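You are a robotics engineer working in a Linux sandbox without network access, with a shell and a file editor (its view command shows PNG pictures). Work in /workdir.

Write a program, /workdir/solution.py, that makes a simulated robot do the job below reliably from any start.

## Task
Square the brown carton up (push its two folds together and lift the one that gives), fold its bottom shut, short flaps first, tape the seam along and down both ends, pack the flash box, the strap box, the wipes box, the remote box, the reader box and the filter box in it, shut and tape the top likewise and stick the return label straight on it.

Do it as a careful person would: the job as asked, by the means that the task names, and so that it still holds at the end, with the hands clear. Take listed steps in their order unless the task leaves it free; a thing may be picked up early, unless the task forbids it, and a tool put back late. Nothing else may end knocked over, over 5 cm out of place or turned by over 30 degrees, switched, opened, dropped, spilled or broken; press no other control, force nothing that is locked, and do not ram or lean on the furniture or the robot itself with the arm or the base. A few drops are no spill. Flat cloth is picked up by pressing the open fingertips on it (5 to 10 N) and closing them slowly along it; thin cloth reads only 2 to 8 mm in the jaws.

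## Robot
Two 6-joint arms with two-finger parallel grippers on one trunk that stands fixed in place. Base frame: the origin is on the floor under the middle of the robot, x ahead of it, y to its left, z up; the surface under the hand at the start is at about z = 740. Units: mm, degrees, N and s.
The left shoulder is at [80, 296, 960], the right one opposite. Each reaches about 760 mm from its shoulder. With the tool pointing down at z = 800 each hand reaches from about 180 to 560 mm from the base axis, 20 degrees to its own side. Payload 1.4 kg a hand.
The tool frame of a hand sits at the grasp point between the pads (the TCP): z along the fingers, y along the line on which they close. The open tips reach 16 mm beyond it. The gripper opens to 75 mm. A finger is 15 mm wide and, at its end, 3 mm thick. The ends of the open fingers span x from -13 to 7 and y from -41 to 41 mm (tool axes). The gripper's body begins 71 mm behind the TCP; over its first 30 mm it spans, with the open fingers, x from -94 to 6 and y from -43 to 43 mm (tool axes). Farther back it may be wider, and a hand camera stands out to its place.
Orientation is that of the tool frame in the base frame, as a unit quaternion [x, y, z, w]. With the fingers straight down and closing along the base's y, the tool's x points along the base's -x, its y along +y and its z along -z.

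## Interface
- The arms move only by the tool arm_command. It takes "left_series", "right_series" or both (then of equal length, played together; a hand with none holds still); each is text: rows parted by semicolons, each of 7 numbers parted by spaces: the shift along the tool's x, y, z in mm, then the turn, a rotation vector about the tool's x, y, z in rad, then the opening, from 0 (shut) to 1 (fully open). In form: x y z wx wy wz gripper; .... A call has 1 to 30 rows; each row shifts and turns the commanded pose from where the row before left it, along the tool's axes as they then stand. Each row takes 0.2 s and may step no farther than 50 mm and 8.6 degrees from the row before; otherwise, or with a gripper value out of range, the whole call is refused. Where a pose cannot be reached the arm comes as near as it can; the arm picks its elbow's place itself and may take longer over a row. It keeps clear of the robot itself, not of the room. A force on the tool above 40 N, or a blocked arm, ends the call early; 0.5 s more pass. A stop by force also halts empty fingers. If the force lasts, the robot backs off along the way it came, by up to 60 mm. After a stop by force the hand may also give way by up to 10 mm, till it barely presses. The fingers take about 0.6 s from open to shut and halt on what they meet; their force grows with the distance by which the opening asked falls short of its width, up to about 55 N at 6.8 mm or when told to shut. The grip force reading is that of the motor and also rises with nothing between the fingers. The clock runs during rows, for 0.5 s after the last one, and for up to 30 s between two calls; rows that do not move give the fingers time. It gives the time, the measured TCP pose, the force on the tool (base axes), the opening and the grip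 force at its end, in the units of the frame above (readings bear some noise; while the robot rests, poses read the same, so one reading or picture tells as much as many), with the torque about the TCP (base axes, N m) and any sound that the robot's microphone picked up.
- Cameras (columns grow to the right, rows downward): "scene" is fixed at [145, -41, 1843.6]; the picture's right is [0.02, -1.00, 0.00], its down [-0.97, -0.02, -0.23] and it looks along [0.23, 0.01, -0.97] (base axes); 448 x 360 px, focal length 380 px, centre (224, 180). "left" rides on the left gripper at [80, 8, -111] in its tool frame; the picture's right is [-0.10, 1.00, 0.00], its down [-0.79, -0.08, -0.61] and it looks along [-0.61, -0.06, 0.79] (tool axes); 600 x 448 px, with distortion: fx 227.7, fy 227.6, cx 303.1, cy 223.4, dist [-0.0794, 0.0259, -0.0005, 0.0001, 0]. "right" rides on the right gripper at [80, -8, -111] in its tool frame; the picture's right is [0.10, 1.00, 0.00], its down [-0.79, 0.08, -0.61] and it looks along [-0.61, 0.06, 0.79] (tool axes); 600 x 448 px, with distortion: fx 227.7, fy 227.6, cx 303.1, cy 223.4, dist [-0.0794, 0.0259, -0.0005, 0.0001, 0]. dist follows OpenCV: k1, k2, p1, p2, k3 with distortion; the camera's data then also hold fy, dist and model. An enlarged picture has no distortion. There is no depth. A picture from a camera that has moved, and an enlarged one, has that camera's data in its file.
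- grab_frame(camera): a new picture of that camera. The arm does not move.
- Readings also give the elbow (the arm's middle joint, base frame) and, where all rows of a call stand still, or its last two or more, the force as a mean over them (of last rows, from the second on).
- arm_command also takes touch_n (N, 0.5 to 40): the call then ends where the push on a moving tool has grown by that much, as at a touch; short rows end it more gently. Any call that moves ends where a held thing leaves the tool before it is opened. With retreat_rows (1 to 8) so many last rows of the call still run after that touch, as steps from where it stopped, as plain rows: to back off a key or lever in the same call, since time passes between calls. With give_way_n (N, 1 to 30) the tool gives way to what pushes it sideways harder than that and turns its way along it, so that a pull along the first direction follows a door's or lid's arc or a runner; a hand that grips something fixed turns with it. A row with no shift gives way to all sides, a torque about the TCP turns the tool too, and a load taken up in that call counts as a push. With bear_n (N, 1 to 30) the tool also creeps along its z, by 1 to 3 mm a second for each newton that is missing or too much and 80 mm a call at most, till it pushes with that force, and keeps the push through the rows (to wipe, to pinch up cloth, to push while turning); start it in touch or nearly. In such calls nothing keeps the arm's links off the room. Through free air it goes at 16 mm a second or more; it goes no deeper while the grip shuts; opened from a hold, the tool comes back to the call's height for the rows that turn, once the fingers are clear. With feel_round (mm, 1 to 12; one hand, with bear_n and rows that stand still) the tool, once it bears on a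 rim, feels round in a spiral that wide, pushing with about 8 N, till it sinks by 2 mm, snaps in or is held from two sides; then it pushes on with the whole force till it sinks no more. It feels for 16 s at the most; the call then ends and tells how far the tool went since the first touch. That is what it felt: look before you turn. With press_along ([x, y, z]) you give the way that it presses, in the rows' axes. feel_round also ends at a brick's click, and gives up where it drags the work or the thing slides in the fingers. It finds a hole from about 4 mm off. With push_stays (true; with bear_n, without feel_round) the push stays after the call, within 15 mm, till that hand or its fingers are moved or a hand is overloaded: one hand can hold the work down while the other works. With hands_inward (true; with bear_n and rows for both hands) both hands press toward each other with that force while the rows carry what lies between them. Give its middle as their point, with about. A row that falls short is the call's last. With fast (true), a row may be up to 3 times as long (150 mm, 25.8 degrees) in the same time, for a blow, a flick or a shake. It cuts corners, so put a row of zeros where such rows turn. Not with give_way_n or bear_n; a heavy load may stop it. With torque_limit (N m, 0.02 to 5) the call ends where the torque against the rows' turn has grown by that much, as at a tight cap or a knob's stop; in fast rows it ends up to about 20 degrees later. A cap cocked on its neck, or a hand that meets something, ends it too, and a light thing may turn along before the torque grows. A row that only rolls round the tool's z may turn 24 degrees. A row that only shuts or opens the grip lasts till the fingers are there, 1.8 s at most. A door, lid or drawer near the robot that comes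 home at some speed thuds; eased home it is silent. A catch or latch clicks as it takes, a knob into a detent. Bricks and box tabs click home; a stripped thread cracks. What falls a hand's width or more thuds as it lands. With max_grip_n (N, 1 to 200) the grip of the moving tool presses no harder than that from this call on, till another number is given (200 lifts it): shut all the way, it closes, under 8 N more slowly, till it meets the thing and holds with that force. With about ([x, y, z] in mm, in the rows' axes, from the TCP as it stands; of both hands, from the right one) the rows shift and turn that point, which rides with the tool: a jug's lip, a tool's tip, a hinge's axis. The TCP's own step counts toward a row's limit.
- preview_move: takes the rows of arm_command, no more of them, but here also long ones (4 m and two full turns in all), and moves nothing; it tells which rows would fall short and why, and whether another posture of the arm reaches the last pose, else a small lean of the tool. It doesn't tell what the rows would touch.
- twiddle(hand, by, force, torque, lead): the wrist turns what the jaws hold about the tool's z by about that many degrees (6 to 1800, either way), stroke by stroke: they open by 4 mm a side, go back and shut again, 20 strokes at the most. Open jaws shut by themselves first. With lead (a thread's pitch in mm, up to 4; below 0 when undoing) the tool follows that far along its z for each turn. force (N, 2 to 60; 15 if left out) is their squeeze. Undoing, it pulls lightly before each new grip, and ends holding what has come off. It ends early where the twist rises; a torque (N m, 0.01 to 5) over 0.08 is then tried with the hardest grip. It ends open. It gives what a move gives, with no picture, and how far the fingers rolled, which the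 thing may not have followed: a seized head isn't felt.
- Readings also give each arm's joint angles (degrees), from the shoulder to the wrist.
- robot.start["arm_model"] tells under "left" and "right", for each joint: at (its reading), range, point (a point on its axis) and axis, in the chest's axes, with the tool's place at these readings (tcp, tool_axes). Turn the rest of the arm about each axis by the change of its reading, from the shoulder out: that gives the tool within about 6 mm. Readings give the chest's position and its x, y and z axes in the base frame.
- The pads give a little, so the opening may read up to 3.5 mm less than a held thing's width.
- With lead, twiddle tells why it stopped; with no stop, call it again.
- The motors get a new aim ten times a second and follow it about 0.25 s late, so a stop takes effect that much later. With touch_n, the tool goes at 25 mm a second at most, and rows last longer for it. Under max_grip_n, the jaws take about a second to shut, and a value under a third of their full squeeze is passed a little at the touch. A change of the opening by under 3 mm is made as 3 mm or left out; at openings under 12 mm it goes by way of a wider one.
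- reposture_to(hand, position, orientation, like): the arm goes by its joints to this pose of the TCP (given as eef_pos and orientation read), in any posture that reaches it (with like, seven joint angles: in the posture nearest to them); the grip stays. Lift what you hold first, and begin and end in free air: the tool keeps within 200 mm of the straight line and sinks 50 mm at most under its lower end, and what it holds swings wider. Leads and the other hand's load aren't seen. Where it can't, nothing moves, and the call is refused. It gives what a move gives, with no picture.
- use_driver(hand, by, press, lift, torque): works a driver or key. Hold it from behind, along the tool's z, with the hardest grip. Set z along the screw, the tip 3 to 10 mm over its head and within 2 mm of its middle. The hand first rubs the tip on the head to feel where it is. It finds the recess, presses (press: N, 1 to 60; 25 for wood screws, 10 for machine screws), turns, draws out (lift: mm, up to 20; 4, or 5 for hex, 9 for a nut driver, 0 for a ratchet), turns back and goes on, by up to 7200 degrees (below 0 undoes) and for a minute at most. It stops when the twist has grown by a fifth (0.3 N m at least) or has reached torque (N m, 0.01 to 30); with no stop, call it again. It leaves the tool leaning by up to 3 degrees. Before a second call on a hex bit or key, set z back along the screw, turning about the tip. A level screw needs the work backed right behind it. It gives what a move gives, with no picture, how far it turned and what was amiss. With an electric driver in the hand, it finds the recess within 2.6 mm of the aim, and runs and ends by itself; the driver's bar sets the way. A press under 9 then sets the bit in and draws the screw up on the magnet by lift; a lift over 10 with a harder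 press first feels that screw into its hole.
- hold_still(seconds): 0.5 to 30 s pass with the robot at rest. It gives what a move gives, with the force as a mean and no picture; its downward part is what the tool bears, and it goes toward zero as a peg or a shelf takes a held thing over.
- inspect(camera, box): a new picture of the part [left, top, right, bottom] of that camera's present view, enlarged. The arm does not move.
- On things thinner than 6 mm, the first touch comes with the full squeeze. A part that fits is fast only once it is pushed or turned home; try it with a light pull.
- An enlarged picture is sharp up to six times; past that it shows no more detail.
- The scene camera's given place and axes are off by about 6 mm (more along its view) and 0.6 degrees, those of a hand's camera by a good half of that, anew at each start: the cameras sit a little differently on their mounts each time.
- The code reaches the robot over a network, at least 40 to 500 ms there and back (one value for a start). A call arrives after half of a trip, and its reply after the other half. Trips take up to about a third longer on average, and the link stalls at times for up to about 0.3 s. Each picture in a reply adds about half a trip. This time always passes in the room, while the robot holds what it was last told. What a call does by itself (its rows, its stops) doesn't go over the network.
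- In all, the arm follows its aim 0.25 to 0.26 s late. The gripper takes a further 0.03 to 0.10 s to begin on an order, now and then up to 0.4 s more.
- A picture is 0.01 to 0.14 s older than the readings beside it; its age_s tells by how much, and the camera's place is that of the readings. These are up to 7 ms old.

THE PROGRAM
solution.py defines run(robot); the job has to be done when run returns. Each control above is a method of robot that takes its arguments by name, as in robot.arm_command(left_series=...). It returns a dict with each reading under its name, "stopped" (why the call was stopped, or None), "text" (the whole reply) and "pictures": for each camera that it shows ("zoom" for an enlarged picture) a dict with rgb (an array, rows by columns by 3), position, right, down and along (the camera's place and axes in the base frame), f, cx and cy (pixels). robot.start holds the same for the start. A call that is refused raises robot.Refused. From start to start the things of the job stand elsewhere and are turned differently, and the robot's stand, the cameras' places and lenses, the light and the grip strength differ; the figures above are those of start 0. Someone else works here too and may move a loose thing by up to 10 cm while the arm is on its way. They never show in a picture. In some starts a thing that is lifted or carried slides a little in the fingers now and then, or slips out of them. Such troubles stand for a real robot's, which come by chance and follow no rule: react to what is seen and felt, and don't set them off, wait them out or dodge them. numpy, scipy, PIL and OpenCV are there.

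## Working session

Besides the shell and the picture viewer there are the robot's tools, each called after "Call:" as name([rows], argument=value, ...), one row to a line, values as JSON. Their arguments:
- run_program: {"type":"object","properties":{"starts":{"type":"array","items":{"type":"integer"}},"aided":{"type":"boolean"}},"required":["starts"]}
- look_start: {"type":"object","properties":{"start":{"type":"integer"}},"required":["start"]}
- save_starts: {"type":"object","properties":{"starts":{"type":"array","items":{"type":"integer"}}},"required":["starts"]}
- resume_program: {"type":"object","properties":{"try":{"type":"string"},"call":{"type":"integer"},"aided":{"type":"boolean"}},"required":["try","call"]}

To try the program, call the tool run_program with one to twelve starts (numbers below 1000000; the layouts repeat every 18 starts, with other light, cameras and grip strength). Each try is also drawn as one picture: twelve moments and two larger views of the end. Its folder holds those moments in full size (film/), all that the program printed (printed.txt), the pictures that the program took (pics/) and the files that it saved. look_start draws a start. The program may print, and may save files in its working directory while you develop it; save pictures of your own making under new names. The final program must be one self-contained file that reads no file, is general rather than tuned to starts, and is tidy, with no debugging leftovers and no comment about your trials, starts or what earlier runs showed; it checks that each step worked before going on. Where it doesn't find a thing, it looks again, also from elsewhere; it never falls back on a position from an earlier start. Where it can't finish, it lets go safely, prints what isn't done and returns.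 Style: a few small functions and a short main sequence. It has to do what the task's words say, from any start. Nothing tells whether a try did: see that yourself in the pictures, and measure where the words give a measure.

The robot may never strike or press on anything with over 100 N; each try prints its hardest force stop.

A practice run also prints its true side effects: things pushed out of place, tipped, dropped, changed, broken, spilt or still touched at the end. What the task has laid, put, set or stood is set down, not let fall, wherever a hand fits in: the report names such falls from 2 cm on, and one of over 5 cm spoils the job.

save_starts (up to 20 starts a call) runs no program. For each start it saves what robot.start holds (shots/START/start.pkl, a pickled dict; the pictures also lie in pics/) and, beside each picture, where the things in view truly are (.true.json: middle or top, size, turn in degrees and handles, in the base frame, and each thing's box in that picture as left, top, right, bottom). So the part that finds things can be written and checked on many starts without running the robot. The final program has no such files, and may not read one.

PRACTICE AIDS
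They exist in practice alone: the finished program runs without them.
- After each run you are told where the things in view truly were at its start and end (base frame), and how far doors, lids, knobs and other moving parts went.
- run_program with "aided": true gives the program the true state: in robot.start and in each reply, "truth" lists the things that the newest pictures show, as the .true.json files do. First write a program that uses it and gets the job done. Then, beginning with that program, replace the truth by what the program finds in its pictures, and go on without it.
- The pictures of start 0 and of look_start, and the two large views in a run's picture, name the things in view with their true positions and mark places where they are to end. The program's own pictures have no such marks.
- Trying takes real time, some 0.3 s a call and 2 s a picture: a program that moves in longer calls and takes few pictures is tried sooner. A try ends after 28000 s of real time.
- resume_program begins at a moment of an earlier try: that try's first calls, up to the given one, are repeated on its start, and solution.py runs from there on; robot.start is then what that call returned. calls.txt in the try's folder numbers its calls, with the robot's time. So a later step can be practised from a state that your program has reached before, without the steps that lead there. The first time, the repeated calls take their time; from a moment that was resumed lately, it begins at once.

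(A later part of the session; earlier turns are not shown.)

```bash
cd /workdir; ls; wc -l src/*.py; cat src/1_arm.py src/2_rig.py
```

```text
dev
pics
runs
shots
solution.py
src
start0
tools
  236 src/1_arm.py
  243 src/2_rig.py
  215 src/3_see.py
  131 src/4_things.py
   73 src/5_calib.py
  192 src/6_bench.py
  304 src/7_plans.py
  162 src/8_planner.py
  302 src/9_job.py
 1858 total
"""Sets up a flat carton, tapes its bottom, packs six boxes, tapes its top and labels it.

Lengths are in mm, angles in degrees and forces in N. All places are in the calibrated base frame.
"""
import contextlib
import functools
import itertools
import re
from collections import namedtuple

import cv2
import numpy as np
from scipy.optimize import least_squares
from scipy.spatial.transform import Rotation


class Failed(Exception):
    """A step could not be done."""


# ---------------------------------------------------------------- geometry

X, Y, Z = np.eye(3)
ZERO = np.zeros(3)
DOWN = np.diag([-1., 1., -1.])
TABLE = 740
RANDOM = np.random.default_rng(0)


def vec(*values):
    return np.array(values, float)


def norm(v):
    return np.linalg.norm(v, axis=-1)


def sin(deg):
    return np.sin(np.radians(deg))


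def cos(deg):
    return np.cos(np.radians(deg))


def atan2(y, x):
    return np.degrees(np.arctan2(y, x))


def wrap(deg, period=360):
    return (deg + period / 2) % period - period / 2


def rot(axis, deg):
    """Rotation matrices about a unit axis, for one angle or an array of them."""
    cross = np.array([[0, -axis[2], axis[1]], [axis[2], 0, -axis[0]], [-axis[1], axis[0], 0]])
    deg = np.asarray(deg, float)[..., None, None]
    return np.eye(3) + sin(deg) * cross + (1 - cos(deg)) * (cross @ cross)


def rotvec(R):
    return Rotation.from_matrix(R).as_rotvec(degrees=True)


def turned(v):
    return Rotation.from_rotvec(v, degrees=True).as_matrix()


def lean(left=0, ahead=0, yaw=0):
    """Tool pointing down, its top leaning to the left and its tip ahead, all turned by yaw."""
    return rot(Z, yaw) @ rot(X, -left) @ rot(Y, -ahead) @ DOWN


def corners(low, high):
    return np.array(list(itertools.product(*zip(low, high))), float)


class Place(namedtuple('Place', 'x y yaw')):
    """A frame that lies level; heights in it are those of the base frame."""

    @property
    def R(self):
        return rot(Z, self.yaw)

    def at(self, *local):
        return self.world(vec(*local))

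    def world(self, points):
        return points @ self.R.T + vec(self.x, self.y, 0)

    def local(self, points):
        return (points - vec(self.x, self.y, 0)) @ self.R

    def moved(self, x=0, y=0, yaw=0):
        return Place(*self.at(x, y, 0)[:2], self.yaw + yaw)

    def apart(self, other):
        """How far a point 100 mm out is moved at most by going from this place to the other."""
        return np.hypot(self.x - other.x, self.y - other.y) + 1.75 * abs(wrap(self.yaw - other.yaw))

    def toward(self, end, share):
        return Place(*(vec(*self) + share * (vec(*end.facing(self.yaw, 360)) - self)))

    def facing(self, yaw, period=180):
        """The same place, described with the one of its equivalent turns that is nearest to yaw."""
        return self._replace(yaw=yaw + wrap(self.yaw - yaw, period))


class Block(namedtuple('Block', 'place low high')):
    """An upright box between two corners, which are given in a place's frame."""

    def distance(self, points):
        local = self.place.local(points)
        out = np.maximum(vec(*self.low) - local, local - vec(*self.high))
        return norm(np.maximum(out, 0)) + np.minimum(out.max(-1), 0)

    def corners(self):
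        return self.place.world(corners(self.low, self.high))


# ---------------------------------------------------------------- arm model

LEFT, RIGHT = HANDS = 'left', 'right'
SIDE = {LEFT: 1, RIGHT: -1}
SHOULDER = {hand: vec(60, 300 * SIDE[hand], 960) for hand in HANDS}
AXES = np.array([Z, Y, Y, Y, X, Z])
LINKS = np.array([(20, 0, 0), (0, 0, 264), (-60, 0, 245), (0, 0, 73.9), (0, 0, 0), (43.9, 0, 166.4)])
LOWER, UPPER = vec(-140, -88, 20, -88, -88, -118), vec(140, 118, 168, 88, 88, 118)
SERVO_GIVE = np.degrees(1 / vec(80, 80, 80, 10, 10, 10))  # degrees per N m, shown by the readings
GEAR_GIVE = vec(0, .035, 0, .3, .3, 0)  # degrees per N m, hidden from the readings
WEIGHTS = [(1, 13.7, (0, 0, 132)), (2, 9.8, (-30, 0, 122)), (3, 4.4, (0, 0, 37)), (4, 3.9, (0, 0, 38)),
           (5, 6.9, (0, 0, 95))]  # joint, weight and where it acts in that joint's frame
LINK_BALLS = {1: [(0, 0, 130, 45)], 2: [(0, 0, 0, 55), (-55, 0, 70, 42), (-60, 0, 150, 42)],
              3: [(0, 0, 0, 42), (-55, 0, 74, 38)], 4: [(0, 0, 0, 35)]}  # for each joint: middles and radii
HAND_BALLS = np.array([(-20, 20, -80, 28), (-20, -20, -80, 28), (-70, 20, -85, 28), (-70, -20, -85, 28),
                       (-44, 0, -120, 32), (87, 0, -125, 20), (50, 0, -125, 12), (15, 0, -125, 12)], float)
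FINGER_BALLS = np.array([(-3, 1, 8, 9), (-12, 4, -14, 15), (-20, 8, -45, 22), (-62, 8, -50, 24)], float)
TIP = vec(-2, 0, 17)
ORIGIN = Place(0, 0, 0)
TRUNK = [Block(ORIGIN, (-300, -420, 0), (178, 420, 872)), Block(ORIGIN, (-150, -70, 0), (30, 70, 2000))]


def chain(q, base=ZERO):
    """Origin and axes of each joint's frame, and last of the tool."""
    p, R, frames = base + np.zeros(np.shape(q)[:-1] + (3,)), np.eye(3), []
    for axis, link, angle in zip(AXES, LINKS, np.moveaxis(q, -1, 0)):
        R = R @ rot(axis, angle)
        frames.append((p, R))
        p = p + R @ link
    return frames + [(p, R)]


def forward(q, base):
    return chain(q, base)[-1]


def inverse(p, R, base):
    """Joint angles for a tool pose; out of reach, the elbow's angle falls below its limit."""
    wrist = p - R @ LINKS[5] - base
    swing = atan2(wrist[..., 1], wrist[..., 0])
    M = rot(Z, -swing) @ R
    pitch = wrap(atan2(M[..., 0, 2], M[..., 2, 2]) - 120) + 120
    tilt = -np.degrees(np.arcsin(np.clip(M[..., 1, 2], -1, 1)))
    M = rot(X, -tilt) @ rot(Y, -pitch) @ M
    out, up = norm(wrist[..., :2]) - 20 - 73.9 * sin(pitch), wrist[..., 2] - 73.9 * cos(pitch)
    upper, fore = norm(LINKS[1:3])
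    stretch = (out ** 2 + up ** 2 - upper ** 2 - fore ** 2) / (2 * upper * fore)
    bend = np.degrees(np.arccos(np.clip(stretch, -1, 1))) - 100 * np.maximum(stretch - 1, 0)
    lift = atan2(out, up) - atan2(fore * sin(bend), upper + fore * cos(bend))
    bend = bend + atan2(60, 245)
    return np.stack([swing, lift, bend, pitch - lift - bend, tilt, atan2(M[..., 1, 0], M[..., 0, 0])], -1)


def slack(q):
    """Degrees that are left to each joint's limits."""
    return np.minimum(q - LOWER, UPPER - q)


def torques(frames, point, force, last=5):
    """Joint torques (N m) from a force at a point of the link behind the joint last."""
    return np.stack([(R @ axis * np.cross(point - p, force)).sum(-1) * (joint <= last)
                     for joint, (axis, (p, R)) in enumerate(zip(AXES, frames))], -1) / 1000


def sag(q):
    frames = chain(q)
    return GEAR_GIVE * sum(torques(frames, frames[joint][0] + frames[joint][1] @ vec(*at), -weight * Z, joint)
                           for joint, weight, at in WEIGHTS)


def balls(q, base, opening, held=()):
    """Middles and radii of balls that cover an arm and what it holds."""
    frames, finger = chain(q, base), FINGER_BALLS + vec(0, opening / 2, 0, 0)
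    groups = [*LINK_BALLS.items(), (6, [*HAND_BALLS, *finger, *(finger * vec(1, -1, 1, 1)), *held])]
    middles = [frames[joint][0][..., None, :] + vec(*group)[:, :3] @ np.swapaxes(frames[joint][1], -1, -2)
               for joint, group in groups]
    return np.concatenate(middles, -2), vec(*(ball[3] for _, group in groups for ball in group))


class Way(namedtuple('Way', 'p R grip force at', defaults=(0, ZERO, TIP))):
    """Puts the tool's point at on p, with the axes R, the jaws grip mm apart, pushing with force."""

    @property
    def tcp(self):
        return self.p - self.R @ self.at

    def but(self, shift=ZERO, **changes):
        return self._replace(p=self.p + shift, **changes)

    def toward(self, end, count):
        """Evenly spaced ways from this one to end."""
        p, turn = self.tcp + self.R @ end.at, rotvec(self.R.T @ end.R)
        return [Way(p + u * (end.p - p), self.R @ turned(u * turn), end.grip,
                    self.force + u * (end.force - self.force), end.at) for u in np.arange(1, count + 1) / count]


class Grasp(namedtuple('Grasp', 'p R')):
    """The tool's pose in the frame of what it holds."""

    def local(self, points):
        return (points - self.p) @ self.R

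    def pose(self, p, R):
        """The held thing's pose for one of the tool."""
        return p - R @ self.R.T @ self.p, R @ self.R.T

    def slid(self, x, z, angle):
        return Grasp(self.p + self.R @ (x, 0, z), self.R @ rot(Y, angle))

    def way(self, at, point, axes, grip=0, force=ZERO):
        """Puts the held thing's point at on point, with these axes."""
        return Way(point, axes @ self.R, grip, force, self.local(at))


Load = namedtuple('Load', 'weight middle balls', defaults=(0, ZERO, ()))  # in the tool's frame


# ---------------------------------------------------------------- moving

RESTS = [vec(swing, -8, 110, 72, 0, 0) for swing in (20, 60, 105)]


class Arm:
    """One arm: its calibration, its last readings and what it was last told."""

    def __init__(self, hand, reply):
        self.hand, self.base = hand, SHOULDER[hand]
        self.load, self.held, self.grasp = Load(), None, None
        self.offsets, self.mount = np.zeros((2, 6))
        self.read(reply)
        self.mounted = Lens.of(reply['pictures'][hand], self.reading)
        self.aim, self.sent = Way(ZERO, DOWN, self.width), None
        self.adopt()

    def read(self, reply):
        hand, side = self.hand, SIDE[self.hand]
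        swing, lift, _, bend, pitch, tilt, roll = self.angles = reply[hand + '_joint angles']
        self.q = vec(-side * swing, lift, bend, pitch, -side * (tilt - 90), -side * roll)
        self.reading = vec(*reply[hand + '_eef_pos']), Rotation.from_quat(reply[hand + '_orientation']).as_matrix()
        self.force, self.torque = vec(*reply[hand + '_wrist_force']), vec(*reply[hand + '_wrist_torque'])
        self.width = reply[hand + '_gripper_width']

    def commanded(self):
        """The pose that the motors pull toward, roughly, as their load shows it."""
        frames = chain(self.q)
        load = torques(frames, frames[-1][0], self.force) + [R @ axis @ self.torque for axis, (_, R) in zip(AXES, frames)]
        return forward(self.q - SERVO_GIVE * load, SHOULDER[self.hand])

    def adopt(self):
        """Goes on from where the arm is, after a stop."""
        self.sent, self.aim, self.unsure = self.commanded(), Way(*self.pose(), self.aim.grip, ZERO, ZERO), True

    def carry(self, thing=None, grasp=None):
        """Notes what the hand holds, and how."""
        self.held, self.grasp, self.load = thing, grasp, Load()
        if thing:
            _, _, weight, middle, cover = thing.freight
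            self.load = Load(weight, grasp.local(middle), np.c_[grasp.local(cover[:, :3]), cover[:, 3]])

    def burden(self, q, force=ZERO, at=TIP):
        frames = chain(q)
        p, R = frames[-1]
        return torques(frames, p + R @ self.load.middle, -self.load.weight * Z) - torques(frames, p + R @ at, force)

    def joints(self):
        return self.q + self.offsets + sag(self.q) + GEAR_GIVE * self.burden(self.q)

    def pose(self):
        return forward(self.joints(), self.base)

    def point(self, at=TIP):
        p, R = self.pose()
        return p + R @ at

    def solve(self, ways):
        return inverse(np.array([way.tcp for way in ways]), np.array([way.R for way in ways]), self.base)

    def way(self, q, grip=0):
        return Way(*forward(q, self.base), grip, ZERO, ZERO)

    def command(self, way):
        """The pose to ask for so that the soft arm takes up a way and pushes as it says."""
        q, = self.solve([way])
        q = q - self.offsets - sag(q) - (SERVO_GIVE + GEAR_GIVE) * self.burden(q, way.force, way.at)
        return forward(np.clip(q, LOWER + 1, UPPER - 1), SHOULDER[self.hand])

    def balls(self):
        return balls(self.joints(), self.base, self.width, self.load.balls)


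def ball_gaps(middles, radii, others, sizes):
    """How far each ball of one arm is from the other arm, less the margin that the robot keeps round their links."""
    radii, sizes = (each + 12 * (np.arange(len(each)) < 7) for each in (radii, sizes))
    return (norm(middles[..., None, :] - others[..., None, :, :]) - sizes).min(-1) - radii


def row_text(start, end, grip):
    (p0, R0), (p1, R1) = start, end
    return ' '.join('%.5f' % v for v in (*(R0.T @ (p1 - p0)), *np.radians(rotvec(R0.T @ R1)), min(grip / 75, 1)))


def row_number(stopped):
    return int(next(iter(re.findall(r'row (\d+)', stopped)), 1))


def rows_between(start, end, step, turn):
    return int(max(norm(end[0] - start[0]) / step, norm(rotvec(start[1].T @ end[1])) / turn)) + 1


class Rig:
    """The robot with its calibration, and the obstacles that it knows of."""

    def __init__(self, robot):
        self.robot, self.heard, self.moving = robot, '', False
        self.arms = {hand: Arm(hand, robot.start) for hand in HANDS}
        self.left, self.right = self.arms.values()
        self.scene, self.scene_error = Lens.of(robot.start['pictures']['scene']), np.zeros(6)
        self.wood = {'scene': wood_tint(robot.start['pictures']['scene']['rgb'], self.scene)}
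        self.blocks = {'table': [Block(ORIGIN, (0, -900, 0), (900, 900, 825)),
                                 Block(ORIGIN, (575, -900, 0), (1500, 900, 1100))]}

    def call(self, name, **arguments):
        reply = getattr(self.robot, name)(**arguments)
        for arm in self.arms.values():
            arm.read(reply)
        self.moving = name != 'hold_still'
        self.heard += reply.get('heard', '')
        return reply

    def wait(self, seconds=.5):
        self.call('hold_still', seconds=seconds)

    def move(self, step=15, turn=7, left=(), right=(), **options):
        """Leads one hand or both through their ways, in step. Gives the reason if they were stopped."""
        paths = {arm: ways for arm, ways in ((self.left, left), (self.right, right)) if ways}
        todo = [[arm.aim for arm in paths]]
        for ends in zip(*paths.values()):
            count = max(max(rows_between((a.tcp, a.R), (b.tcp, b.R), step, turn), int(norm(b.force - a.force) / 3) + 1)
                        for a, b in zip(todo[-1], ends))
            todo += zip(*(a.toward(b, count) for a, b in zip(todo[-1], ends)))
        todo, stopped = todo[1:], None
        while todo and not stopped:
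            rows, sent = [], [arm.sent for arm in paths]
            while todo and len(rows) < 30:
                poses = [Way(*arm.command(way), at=ZERO) for arm, way in zip(paths, todo[0])]
                parts = max(rows_between(a, b, 48, 8.4) for a, b in zip(sent, poses))
                sent = [Way(*a, at=ZERO).toward(b, parts)[0][:2] for a, b in zip(sent, poses)]
                rows.append(list(zip(todo[0] if parts > 1 else todo.pop(0), sent)))
            stopped = self.play(dict(zip(paths, zip(*rows))), options)
            if stopped and 'left the tool' in stopped and not any(arm.held for arm in paths):
                todo, stopped = [[way for way, _ in row] for row in rows[row_number(stopped) - 1:]] + todo, None
            if not stopped and any(norm(arm.point(arm.aim.at) - arm.aim.p) > 45 for arm in paths):
                stopped = 'held back'
        for arm in self.arms.values():
            if stopped and norm(arm.commanded()[0] - arm.sent[0]) > 25:
                arm.adopt()
        return stopped

    def play(self, rows, options):
        poses = {arm: [arm.sent] + [pose for _, pose in rows[arm]] for arm in rows}
        series = {arm.hand + '_series': ';'.join(row_text(before, pose, way.grip)
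                                                 for before, (way, pose) in zip(poses[arm], rows[arm])) for arm in rows}
        reply = self.call('arm_command', **series, **options)
        stopped = reply['stopped'] or next((key for key in reply if 'out of reach' in key), None)
        for arm in rows:
            arm.aim, arm.sent = rows[arm][-1]
            if stopped:
                arm.adopt()
            if stopped and "row's line" in stopped:
                (start, _), (end, R) = poses[arm][row_number(stopped) - 1:][:2]
                line = end - start
                arm.sent = start + line * ((arm.sent[0] - start) @ line) / max(line @ line, 1e-6), R
        return stopped

    def go(self, hand, *ways, **options):
        return self.move(**{hand: ways}, **options)

    def clearance(self, hand, q, grip, ignore=()):
        """Least distance from an arm in the postures q to the obstacles and the other arm; fingertips may come nearer."""
        middles, radii = balls(q, self.arms[hand].base, grip, self.arms[hand].load.balls)
        radii = radii - 12 * np.isin(radii, FINGER_BALLS[:2, 3])
        blocks = TRUNK + [block for name in self.blocks if name not in ignore for block in self.blocks[name]]
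        gaps = [block.distance(middles) - radii for block in blocks]
        for name, other in self.arms.items():
            if name != hand and name not in ignore:
                gaps.append(ball_gaps(middles, radii, *other.balls()))
        return np.min(gaps, (0, -1))

    def route(self, hand, start, end, grip):
        """Postures that lead from start to end with room to spare, by as short a way as is found."""
        def judged(stops):
            u = np.linspace(0, 1, 14)[:, None]
            q = (stops[:, :-1, None] * (1 - u) + stops[:, 1:, None] * u).reshape(len(stops), -1, 6)
            away = np.minimum(abs(q - start).max(-1) + rooms[0], abs(q - end).max(-1) + rooms[1])
            lack = np.maximum(np.minimum(away - 3, 25) - self.clearance(hand, q, grip), 0).max(-1)
            cost = norm(np.diff(stops, axis=1) * vec(1, 1, 1, .6, .6, .4)).sum(-1) + 12 * lack
            return stops[cost.argmin()], lack[cost.argmin()]

        rooms = self.clearance(hand, np.array([start, end]), grip)
        best, lack = judged(np.linspace(start, end, 4)[None])
        for spread in (12, 25, 12, 40, 20, 8, 50, 25, 12, 6):
            if lack < 2:
                break
            stops = np.repeat(best[None], 80, 0)
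            stops[1:, 1:3] += spread * (RANDOM.normal(size=(79, 1, 6)) + RANDOM.normal(size=(79, 2, 6))) / 1.4
            stops[:, 1:3] = np.clip(stops[:, 1:3], LOWER + 5, UPPER - 5)
            best, lack = judged(stops)
        if lack > 20:
            raise Failed(f'there is no free way for the {hand} arm')
        return best

    def travel(self, hand, way):
        """Takes a hand through free air to a way, round what is known to stand there."""
        arm = self.arms[hand]
        start, end = np.clip(arm.solve([arm.aim, way]), LOWER, UPPER)
        stops = self.route(hand, start, end, max(arm.width, way.grip))
        postures = [q for a, b in zip(stops, stops[1:]) for q in np.linspace(a, b, int(abs(b - a).max() / 6) + 2)[1:]]
        stopped = self.go(hand, *(arm.way(q, way.grip) for q in postures[:-1]), way, step=48, turn=8.4)
        if stopped:
            raise Failed(f'the {hand} arm was stopped on its way')
        if arm.unsure:
            with contextlib.suppress(self.robot.Refused):
                self.call('reposture_to', hand=hand, position=arm.sent[0].tolist(), like=list(arm.angles),
                          orientation=Rotation.from_matrix(arm.sent[1]).as_quat().tolist())
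                arm.unsure = False

    def rest(self, hand, level=0):
        """Draws an empty arm back, the farther the higher the level."""
        arm = self.arms[hand]
        way = arm.way(RESTS[level] * vec(SIDE[hand], 1, 1, 1, 1, 1))
        if norm(arm.aim.tcp - way.tcp) > 1:
            self.travel(hand, way)

    def lens(self, camera, given=None):
        """A camera's lens as calibrated, for its whole picture or for the given uncorrected one."""
        arm = self.arms.get(camera)
        if arm:
            return (given or arm.mounted).nudged(arm.mount).carried(*arm.pose())
        return (given or self.scene).nudged(self.scene_error)

    def picture(self, points, camera):
        """An enlarged picture of the room round these points, its lens with and without correction, and its scale."""
        if self.moving:
            self.wait()
        lens = self.lens(camera)
        pixels = np.clip(lens.project(points), 0, lens.size)
        half = lens.size / 2 * np.clip((np.ptp(pixels, axis=0) / lens.size).max(), 1 / 7, 1)
        middle = np.clip((pixels.min(0) + pixels.max(0)) / 2, half, lens.size - half)
        box = [int(v) for v in (*(middle - half), *(middle + half))]
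        picture = self.robot.inspect(camera=camera, box=box)['pictures']['zoom']
        given = Lens.of(picture, self.arms[camera].reading if camera in HANDS else None)
        return picture['rgb'], self.lens(camera, given), given, norm(points.mean(0) - lens.position) / given.f

    def view(self, points, camera='scene'):
        """A sorted picture of the room round these points, in which the arms count as unseen."""
        view = View.of(*self.picture(points, camera), self.wood[camera])
        for arm in self.arms.values():
            blank(view.kinds, view.lens, *balls(arm.joints(), arm.base, arm.width))
        return view
```

```bash
cd /workdir; cat src/7_plans.py
```

```text
# ---------------------------------------------------------------- plans
# A plan gives the phases of a step for the place of a thing. A phase holds the ways of one hand or both and their
# pace; the first one is where the hands hover. A plan's numbers with defaults may be varied to suit the arms' reach.

def both(step, ways):
    """A phase for both hands, from a function that gives the ways for a side."""
    return dict(step=step, **{hand: ways(side) for hand, side in SIDE.items()})


SLIDE = 60  # how far the opened carton is shoved to the right, to make room for folding it over


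def squaring(place, shear, left, right):
    """The left hand stops one fold, and the right one pushes the other against it, lifts it and folds it over."""
    def stop(y, z, push=0, down=0):
        return Way(flat.at(-10, 185 + y, TABLE + z), lean(44, left, flat.yaw), 0, flat.R @ (0, -push, -down))

    def poke(y, z, push=0, down=0, steeper=0):
        return Way(flat.at(-10, y - 185, TABLE + z), lean(steeper - 46, right, flat.yaw), 35,
                   flat.R @ (0, push, -down), vec(6, -17.5, 16.5))

    def fold(angle, push, down=0, slide=0):
        return poke(151 - slide - 150 * cos(angle), 3.5 + 150 * sin(angle), push, down, max(angle - 80, 0) / 2.5)

    inward, height = 150 - 150 * cos(shear), max(150 * sin(shear) - 8, 8.7)
    flat, clear = place.moved(0, -inward / 2), inward - (45 if shear else 15)
    arc = [at for at in ((2.5, 5, 0), (5, 9, 0), (8, 17, 0), (12, 17, 0), (18, 15, 0), (30, 9, 0), (45, 6, 0),
                         (60, 4, 1), (75, 3.5, 3), (90, 3, 7), (99, 1.5, 12)) if at[0] >= shear]
    return (dict(left=[stop(8, 90)], right=[poke(clear, height + 80)]),
            dict(step=10, left=[stop(7, 12), stop(7, 0), stop(7, 0, 0, 4)],
                 right=[poke(clear, 12), poke(clear, 0), poke(clear, 0, 0, 3)]),
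            dict(right=[poke(y, height) for y in (clear, inward - 7, inward - 2, inward + 4)]),
            dict(step=6, left=[stop(1, 0, push, 4) for _, push, _ in arc], right=[fold(*at) for at in arc]),
            dict(step=8, left=[stop(14, 8), stop(18, 30), stop(8, 30, 3), stop(8 - SLIDE, 30, 6), stop(8 - SLIDE, 30, 3)],
                 right=[*2 * [fold(99, 1.5, 12)], fold(99, 2, 6), fold(99, 2, 6, SLIDE), fold(100, 1.5, 12, SLIDE)]),
            dict(left=[stop(30 - SLIDE, 45), stop(175 - SLIDE, 190)]),
            dict(step=8, right=[fold(angle, 0, down, SLIDE) for angle, down in ((110, 11), (122, 8), (136, 6))]),
            dict(step=8, right=[fold(120, 0, 3, SLIDE), fold(105, 0, 1, SLIDE), fold(97, 0, 0, SLIDE).but(12 * Z),
                                fold(90, 0, 0, SLIDE).but(55 * Z)]))


def dragging(place, end, ahead):
    """Both hands press on the flat carton and drag it to end."""
    def press(step, *stops):
        def way(side, at, z, push=0, pull=0):
            line = end.at(0, side * 120, 0) - place.at(0, side * 120, 0)
            return Way(at.at(0, side * 120, TABLE + z), lean(side * 15, ahead, at.yaw / 2), 0,
                       pull * line / max(norm(line), 20) - push * Z)

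        return both(step, lambda side: [way(side, *stop) for stop in stops])

    return (press(15, (place, 90)), press(12, (place, 25)), press(6, (place, 7), (place, 7, 7)),
            press(8, *((place.toward(end, u), 7, 7, 2) for u in (.1, .4, .7, 1)), (end, 7), (end, 20)),
            press(15, (end, 90)))


Tipping = namedtuple('Tipping', 'along z far half after angle', defaults=[90])
CARRY = Tipping(0, 840, 100, 111.5, (0, 0, 0), 0)
SHIFT = Tipping(0, 820, 80, 76.5, (0, 0, 0), 0)
STAND_UP = Tipping(-10, 840, 137, 111.5, (-25, 0, -90))
FIRST_FLIP = Tipping(0, 866, 110, 76.5, (0, 0, 0))
SECOND_FLIP = Tipping(-20, 852, 73, 76.5, (0, 0, 0))


def tipping(kind, place, end, pitch):
    """Both hands hug the carton and turn its near side up, so that it comes to stand at end.

    kind tells the grip's place along the carton and its height, how far the far side lies beyond it, half the
    carton's width, and the carton's place after the turn as seen from the grip.
    """
    def hug(step, *stops):
        return both(step, lambda side: [
            Way(at.at(0, side * (kind.half + out), z), at.R @ rot(Y, -angle) @ rot(X, -side * 27) @ DOWN, 0,
                -side * push * at.R @ Y, vec(-2, -4 * side, 14)) for at, z, angle, out, push in stops])

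    start, end = place.moved(kind.along), end.moved(yaw=-kind.after[2]).moved(-kind.after[0])
    level, last = TABLE + kind.far - 2, pitch - kind.angle
    turn = [(start.toward(end, u)._replace(yaw=start.toward(end, min(2 * u, 1)).yaw),
             TABLE + 15 + (kind.z - TABLE) * cos(t) + kind.far * sin(t), pitch - t, 0, 9)
            for u, t in np.linspace((0, 0), (1, kind.angle), 7)]
    return (hug(15, (start, kind.z + 65, pitch, 40, 0)), hug(15, (start, kind.z, pitch, 22, 0)),
            hug(5, (start, kind.z, pitch, 0, 0), (start, kind.z, pitch, 0, 9)), hug(15, *turn),
            hug(4, (end, level, last, 0, 9), (end, level, last, 0, 0), (end, level, last, 25, 0)),
            hug(15, (end, level + 55, 0, 40, 0)))


def short_flaps(place, hinge, deepest, ahead):
    """Each hand folds the short flap on its side in to its deepest angle, and draws out again."""
    frame = place.moved(yaw=90)

    def way(side, angle, off=0, out=62):
        along, normal = vec(0, -side * sin(angle), cos(angle)), vec(0, side * cos(angle), sin(angle))
        R = lean(0, np.interp(angle, (0, 60, 150), (ahead, ahead - 12, 3)), frame.yaw) @ DOWN
        R = R @ rot(X, -side * np.interp(angle, (0, 80, 150), (45, 30, 18))) @ DOWN @ rot(Z, 90 * side)
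        return Way(frame.world(vec(0, side * 110, hinge) + out * along + (1.5 + off) * normal), R, 0,
                   frame.R @ normal * (-3 if angle > 5 and not off else 0))

    return (both(15, lambda side: [way(side, 0, 35, 110)]), both(15, lambda side: [way(side, 0, 22)]),
            both(10, lambda side: [way(side, min(angle, deepest[side])) for angle in range(0, 157, 12)]),
            both(10, lambda side: [way(side, min(angle, deepest[side]), 2) for angle in (125, 105, 85)]
                 + [way(side, 90, 120)]))


def swivelling(hand, place, end, z, ahead):
    """A hand pinches the long flap on its side and drags the carton to end."""
    def pinch(at, up, grip):
        return Way(at.at(0, SIDE[hand] * 76, z + up), lean(0, ahead, at.yaw), grip, ZERO, ZERO)

    return ({hand: [pinch(place, 60, 50)]}, {hand: [pinch(place, 0, 50)], 'step': 10},
            {hand: [pinch(place, 0, 0)], 'max_grip_n': 200},
            {hand: [*(pinch(place.toward(end, k / 8), 3, 0) for k in range(9)), pinch(end, 0, 0)], 'step': 10, 'turn': 4},
            {hand: [pinch(end, 0, 50)]}, {hand: [pinch(end, 60, 50)]})


FOLD = 0, 5, 10, 15, 20, 25, 30, 38, 45, 60, 75, 90


def flap_way(place, side, hinge, angle, along=-15, push=0, off=0, out=56):
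    """A fingertip on a long flap that stands at an angle, out from its hinge and off its face.

    The right jaws are open, so that their other finger ends against the wall. The left tool leans ever more, to get
    under the tape gun's way.
    """
    normal = vec(0, side * cos(angle), sin(angle))
    point = vec(along, side * 74, hinge) + out * vec(0, -side * sin(angle), cos(angle)) + (1.5 + off) * normal
    late = np.interp(angle, (30, 75), (0, 1))
    axes, grip = ((lean(22 + 33 * late, 28 - 28 * late, place.yaw + 10 + 20 * late), 0) if side > 0
                  else (lean(-28, 8, place.yaw), 62))
    return Way(place.world(point), axes, grip, -push * place.R @ normal, vec(-2, -side * (3 + grip / 2), 16))


def flap_fold(place, side, hinge):
    """Ways that hover beside a long flap, come up to it and fold it shut."""
    return ([flap_way(place, side, hinge, 0, off=40, out=115)], [flap_way(place, side, hinge, 0, off=off) for off in (22, 2)],
            [flap_way(place, side, hinge, angle, np.interp(angle, (45, 80), (-15, -15 - 18 * side)), 6.5,
                      out=np.interp(angle, (15, 60), (58, 58 + 3 * side))) for angle in FOLD])


def pin_way(place, top, along, across, push, up=0, drag=0):
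    """The left fingertip on the shut flaps, leaning well to the left."""
    return Way(place.at(along, across, top + up), lean(59, 0, place.yaw + 22), 0, place.R @ (drag, 0, -push),
               vec(-2, -3, 16))


def pinning(place, hinge):
    """The left hand slides over the seam, to hold both shut flaps, and the right one leaves."""
    return (dict(step=5, left=[pin_way(place, hinge + 2, -40, *stop) for stop in ((11, 5), (-14, 3), (-14, 12))]),
            dict(right=[flap_way(place, -1, hinge, 90, 3, off=off, out=out) for off, out in ((5, 52), (90, 10))]))


def holding(place, hinge):
    """The left hand comes down on flaps that are shut already."""
    return tuple(dict(step=8, left=[pin_way(place, hinge + 2, -40, -14, *stop)]) for stop in ((0, 90), (0, 20), (12, 0)))


def second_flap(place, hinge):
    """The right hand holds its long flap shut, and the carton with it, while the left one folds the other flap."""
    _, near, fold = flap_fold(place, 1, hinge)
    return (dict(step=10, left=near),
            dict(step=8, left=fold, right=[flap_hold(place, hinge, 6.5 * cos(angle)) for angle in FOLD]),
            *pinning(place, hinge))


def flap_hold(place, hinge, push=0):
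    return flap_way(place, -1, hinge, 90, 3).but(force=place.R @ (0, push, -14))


def bottom_flaps(place, hinge):
    """The left hand backs the empty carton up, low on its own long flap, while the right one is folded."""
    def back(push=0, off=0):
        return flap_way(place, 1, hinge, 0, push=push, off=off, out=30)

    hover, near, fold = flap_fold(place, -1, hinge)
    return (dict(left=flap_fold(place, 1, hinge)[0], right=hover),
            dict(step=10, left=[back(off=22), back(off=2)], right=near),
            dict(step=8, left=[back(6.5 * cos(angle)) for angle in FOLD], right=fold),
            dict(step=8, left=[back(off=10)], right=[flap_hold(place, hinge)]),
            *second_flap(place, hinge))


def top_flaps(place, hinge):
    """The left hand holds the near short flap down on the boxes while the right long flap is folded."""
    def press(along, z, *force):
        return Way(place.at(along, 28, hinge + z), lean(-4, 25, place.yaw), 0, place.R @ (force or ZERO))

    (hover, near, fold), (beside,) = flap_fold(place, -1, hinge), flap_fold(place, 1, hinge)[0]
    return (dict(left=[press(-58, 110)], right=hover),
            dict(left=[press(-58, 60)]),
            dict(step=8, left=[press(-58, 32), press(-52, 2, 0, 0, -3), press(-50, -17, 0, 0, -13)]),
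            dict(step=10, right=near),
            dict(step=8, left=(len(fold) + 1) * [press(-50, -17, 0, -4, -13)], right=fold + [flap_hold(place, hinge)]),
            dict(step=12, left=[press(-52, 7), press(-70, 120), beside.but(25 * Z), beside]),
            *second_flap(place, hinge))


FROM_BEHIND = Grasp(vec(50, 0, 767), lean(0, 15) @ rot(Z, 180))  # leaves the camera over the gun's head, for taping


def from_front(ahead):
    return Grasp(vec(45, 0, 767), lean(0, ahead))


def from_above(box, ahead):
    return Grasp(vec(0, 0, 744 + max(box_size(box)[2] - 4, 22)), lean(0, ahead))


def picking(hand, thing, grasp, place):
    """Hovers over a thing, goes down, grips it and lifts it."""
    def ways(grip, *stops):
        return [Way(place.world(grasp.p + (-back, 0, up)), place.R @ grasp.R, grip, ZERO, ZERO) for back, up in stops]

    wide, back = np.clip(thing.freight.width + 24, 60, 75), 45 * grasp.R[0, 2]
    return ({hand: ways(wide, (back, 80))}, {hand: ways(wide, (0, 35), (0, 0)), 'step': 12},
            {hand: ways(0, (0, 0)), 'max_grip_n': thing.freight.squeeze},
            {hand: ways(0, (0, 30), (back, 90)), 'step': 12})


def stroke(place, top, grasp):
    """Rolls tape up the far end, along the seam and down the near end, and cuts it; the left hand holds the carton."""
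    def gun(along, up, steep, push=0, down=0, aside=0):
        axes = place.R @ rot(X, -aside) @ rot(Y, steep) @ rot(X, 90)
        return grasp.way(ROLLER, place.at(along, 0, top + up), axes, 0, place.R @ (push, 0, -down))

    def pin(*numbers, **more):
        return pin_way(place, top, *numbers, **more)

    return (dict(left=[pin(-40, -14, 12)], right=[gun(150, 55, 62, aside=-25)]),
            dict(right=[gun(150, 0, 70), gun(140, -41, 82)]),
            dict(step=4, left=[pin(-40, -14, 12), pin(-40, -14, 12, drag=5)],
                 right=[gun(127, -41, 82), gun(121.5, -41, 82, -9)]),
            dict(step=4, left=[pin(-40, -14, 12, drag=5), *5 * [pin(-40, -14, 12)]],
                 right=[gun(121.5, -8, 82, -9), gun(124, 16, 80), gun(100, 18, 76), gun(100, 11.5, 76, 0, 7),
                        gun(60, 11.5, 68, 0, 7), gun(30, 11.5, 58, 0, 7)]),
            dict(step=10, left=[pin(-40, -14, 0, 12), pin(-20, 50, 0, 12), pin(-20, 50, 12)]),
            dict(step=4, left=5 * [pin(-20, 50, 12)] + 2 * [pin(-20, 50, 20, drag=-5)],
                 right=[gun(-40, 11.5, 50, 0, 7), gun(-100, 11.5, 42, 0, 7), gun(-104, 14, 42), gun(-126, 14, 40),
                        gun(-126, -14, 38), gun(-121.5, -14, 38, 9), gun(-121.5, -50, 38, 9)]),
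            dict(turn=1.5, right=[gun(-121.5, -50, 52, 9)]),
            dict(step=5, left=[pin(-20, 50, 12)], right=[gun(-140, -45, 52)]),
            dict(left=[pin(-20, 50, 0, 5), pin(-20, 110, 0, 70)], right=[gun(-150, -30, 52), gun(-150, 50, 50)]))


# a box's place in the carton, the floor under it, and how far the hand leans ahead to take it, to set it and aside
Berth = namedtuple('Berth', 'along across floor take ahead aside')
BERTHS = [Berth(55, 28, 748, 28, 32, 17), Berth(55, -27, 748, 28, 32, 17), Berth(50, -36, 780, 12, 24, 13),
          Berth(50, 42, 788, 12, 24, 13), Berth(48, 31, 748, 20, 26, 17), Berth(48, -29, 748, 20, 26, 17)]


def box_drop(box, berth, place, grasp):
    """Lowers a box between the flaps to its berth, and leaves it there."""
    def ways(grip):
        return [Way(place.at(along - back, berth.across * share, z),
                    lean(-np.sign(berth.across) * berth.aside * share, max(ahead, (z - 845) / 5), place.yaw), grip,
                    ZERO, ZERO)
                for back, share, z in ((3, 0, 985), (3, 0, 865), (3, .3, 835), (0, 1, max(level + 12, 812)), (0, 1, level))]

    length, width, height = box_size(box)
    taken, up = atan2(grasp.R[0, 2], -grasp.R[2, 2]), grasp.p[2] - 744
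    ahead = np.clip(berth.ahead, taken - 8, taken + 14)
    along = berth.along + grasp.p[0] - (up - height / 2) * sin(ahead - taken)
    level = berth.floor + up + 6 + length / 4 * abs(sin(ahead - taken))
    return (dict(left=ways(0)[:1]), dict(step=10, left=ways(0)[1:]), dict(left=ways(width + 8)[-1:]),
            dict(left=ways(width + 8)[-2::-1]))


def label_axes(yaw, pitch):
    """The tool pointing along yaw and down by pitch, with one finger above the other."""
    return rot(Z, yaw) @ rot(Y, pitch) @ np.column_stack([-Y, -Z, X])


def label_pick(feeder, pitch=25, aside=0):
    """Slips the jaws over the label's free end, grips it and peels it off the feeder."""
    def way(back, up, grip):
        return Way(feeder.at(-57 - back, 0, 820 + up), label_axes(feeder.yaw + aside, pitch), grip, ZERO, ZERO)

    return (dict(right=[way(35, 80, 34)]), dict(step=10, right=[way(35, 10, 34), way(0, 0, 34)]),
            dict(right=[way(0, 0, 0)], max_grip_n=200), dict(step=8, right=[way(25, 25, 0), way(25, 60, 0), way(10, 140, 0)]))


LABEL_GRASP = Grasp(ZERO, label_axes(0, 0))


def label_spot(place):
    return place.moved(0, -31)


def label_stick(place, grasp=LABEL_GRASP):
    """The right hand lays the label down from its far end on, and the left one holds it and presses it on."""
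    def lay(along, up, grip=0):
        return grasp.way(17 * X, spot.at(along, 0, top + up), spot.R @ rot(Y, 28), grip)

    def dab(along, across, up, push=0):
        return Way(spot.at(along, across, top + up), lean(40, 10, place.yaw), 0, -push * Z, vec(-2, -3, 16))

    spot, top = label_spot(place), UPRIGHT + 53
    dabs = [dab(along, across, *stop) for along in (44, 15, -15, -44) for across in (-20, 20)
            for stop in ((12, 0), (2, 0), (0, 8), (12, 0))]
    return (dict(right=[lay(-28, 120)], left=[dab(35, 130, 100)]), dict(step=10, right=[lay(-28, 80)]),
            dict(step=3, right=[lay(-28, 62), lay(-35, 45), lay(-43, 25), lay(-47, 6)]),
            dict(step=8, left=[dab(32, 0, 50), dab(32, 0, 2), dab(32, 0, 0, 8)]), dict(right=[lay(-47, 8, 11)]),
            dict(step=4, right=[lay(-75, 15, 11), lay(-83, 50, 11)]),
            dict(step=8, left=[dab(32, 0, 12), *dabs, dab(-44, 40, 70)]))
```

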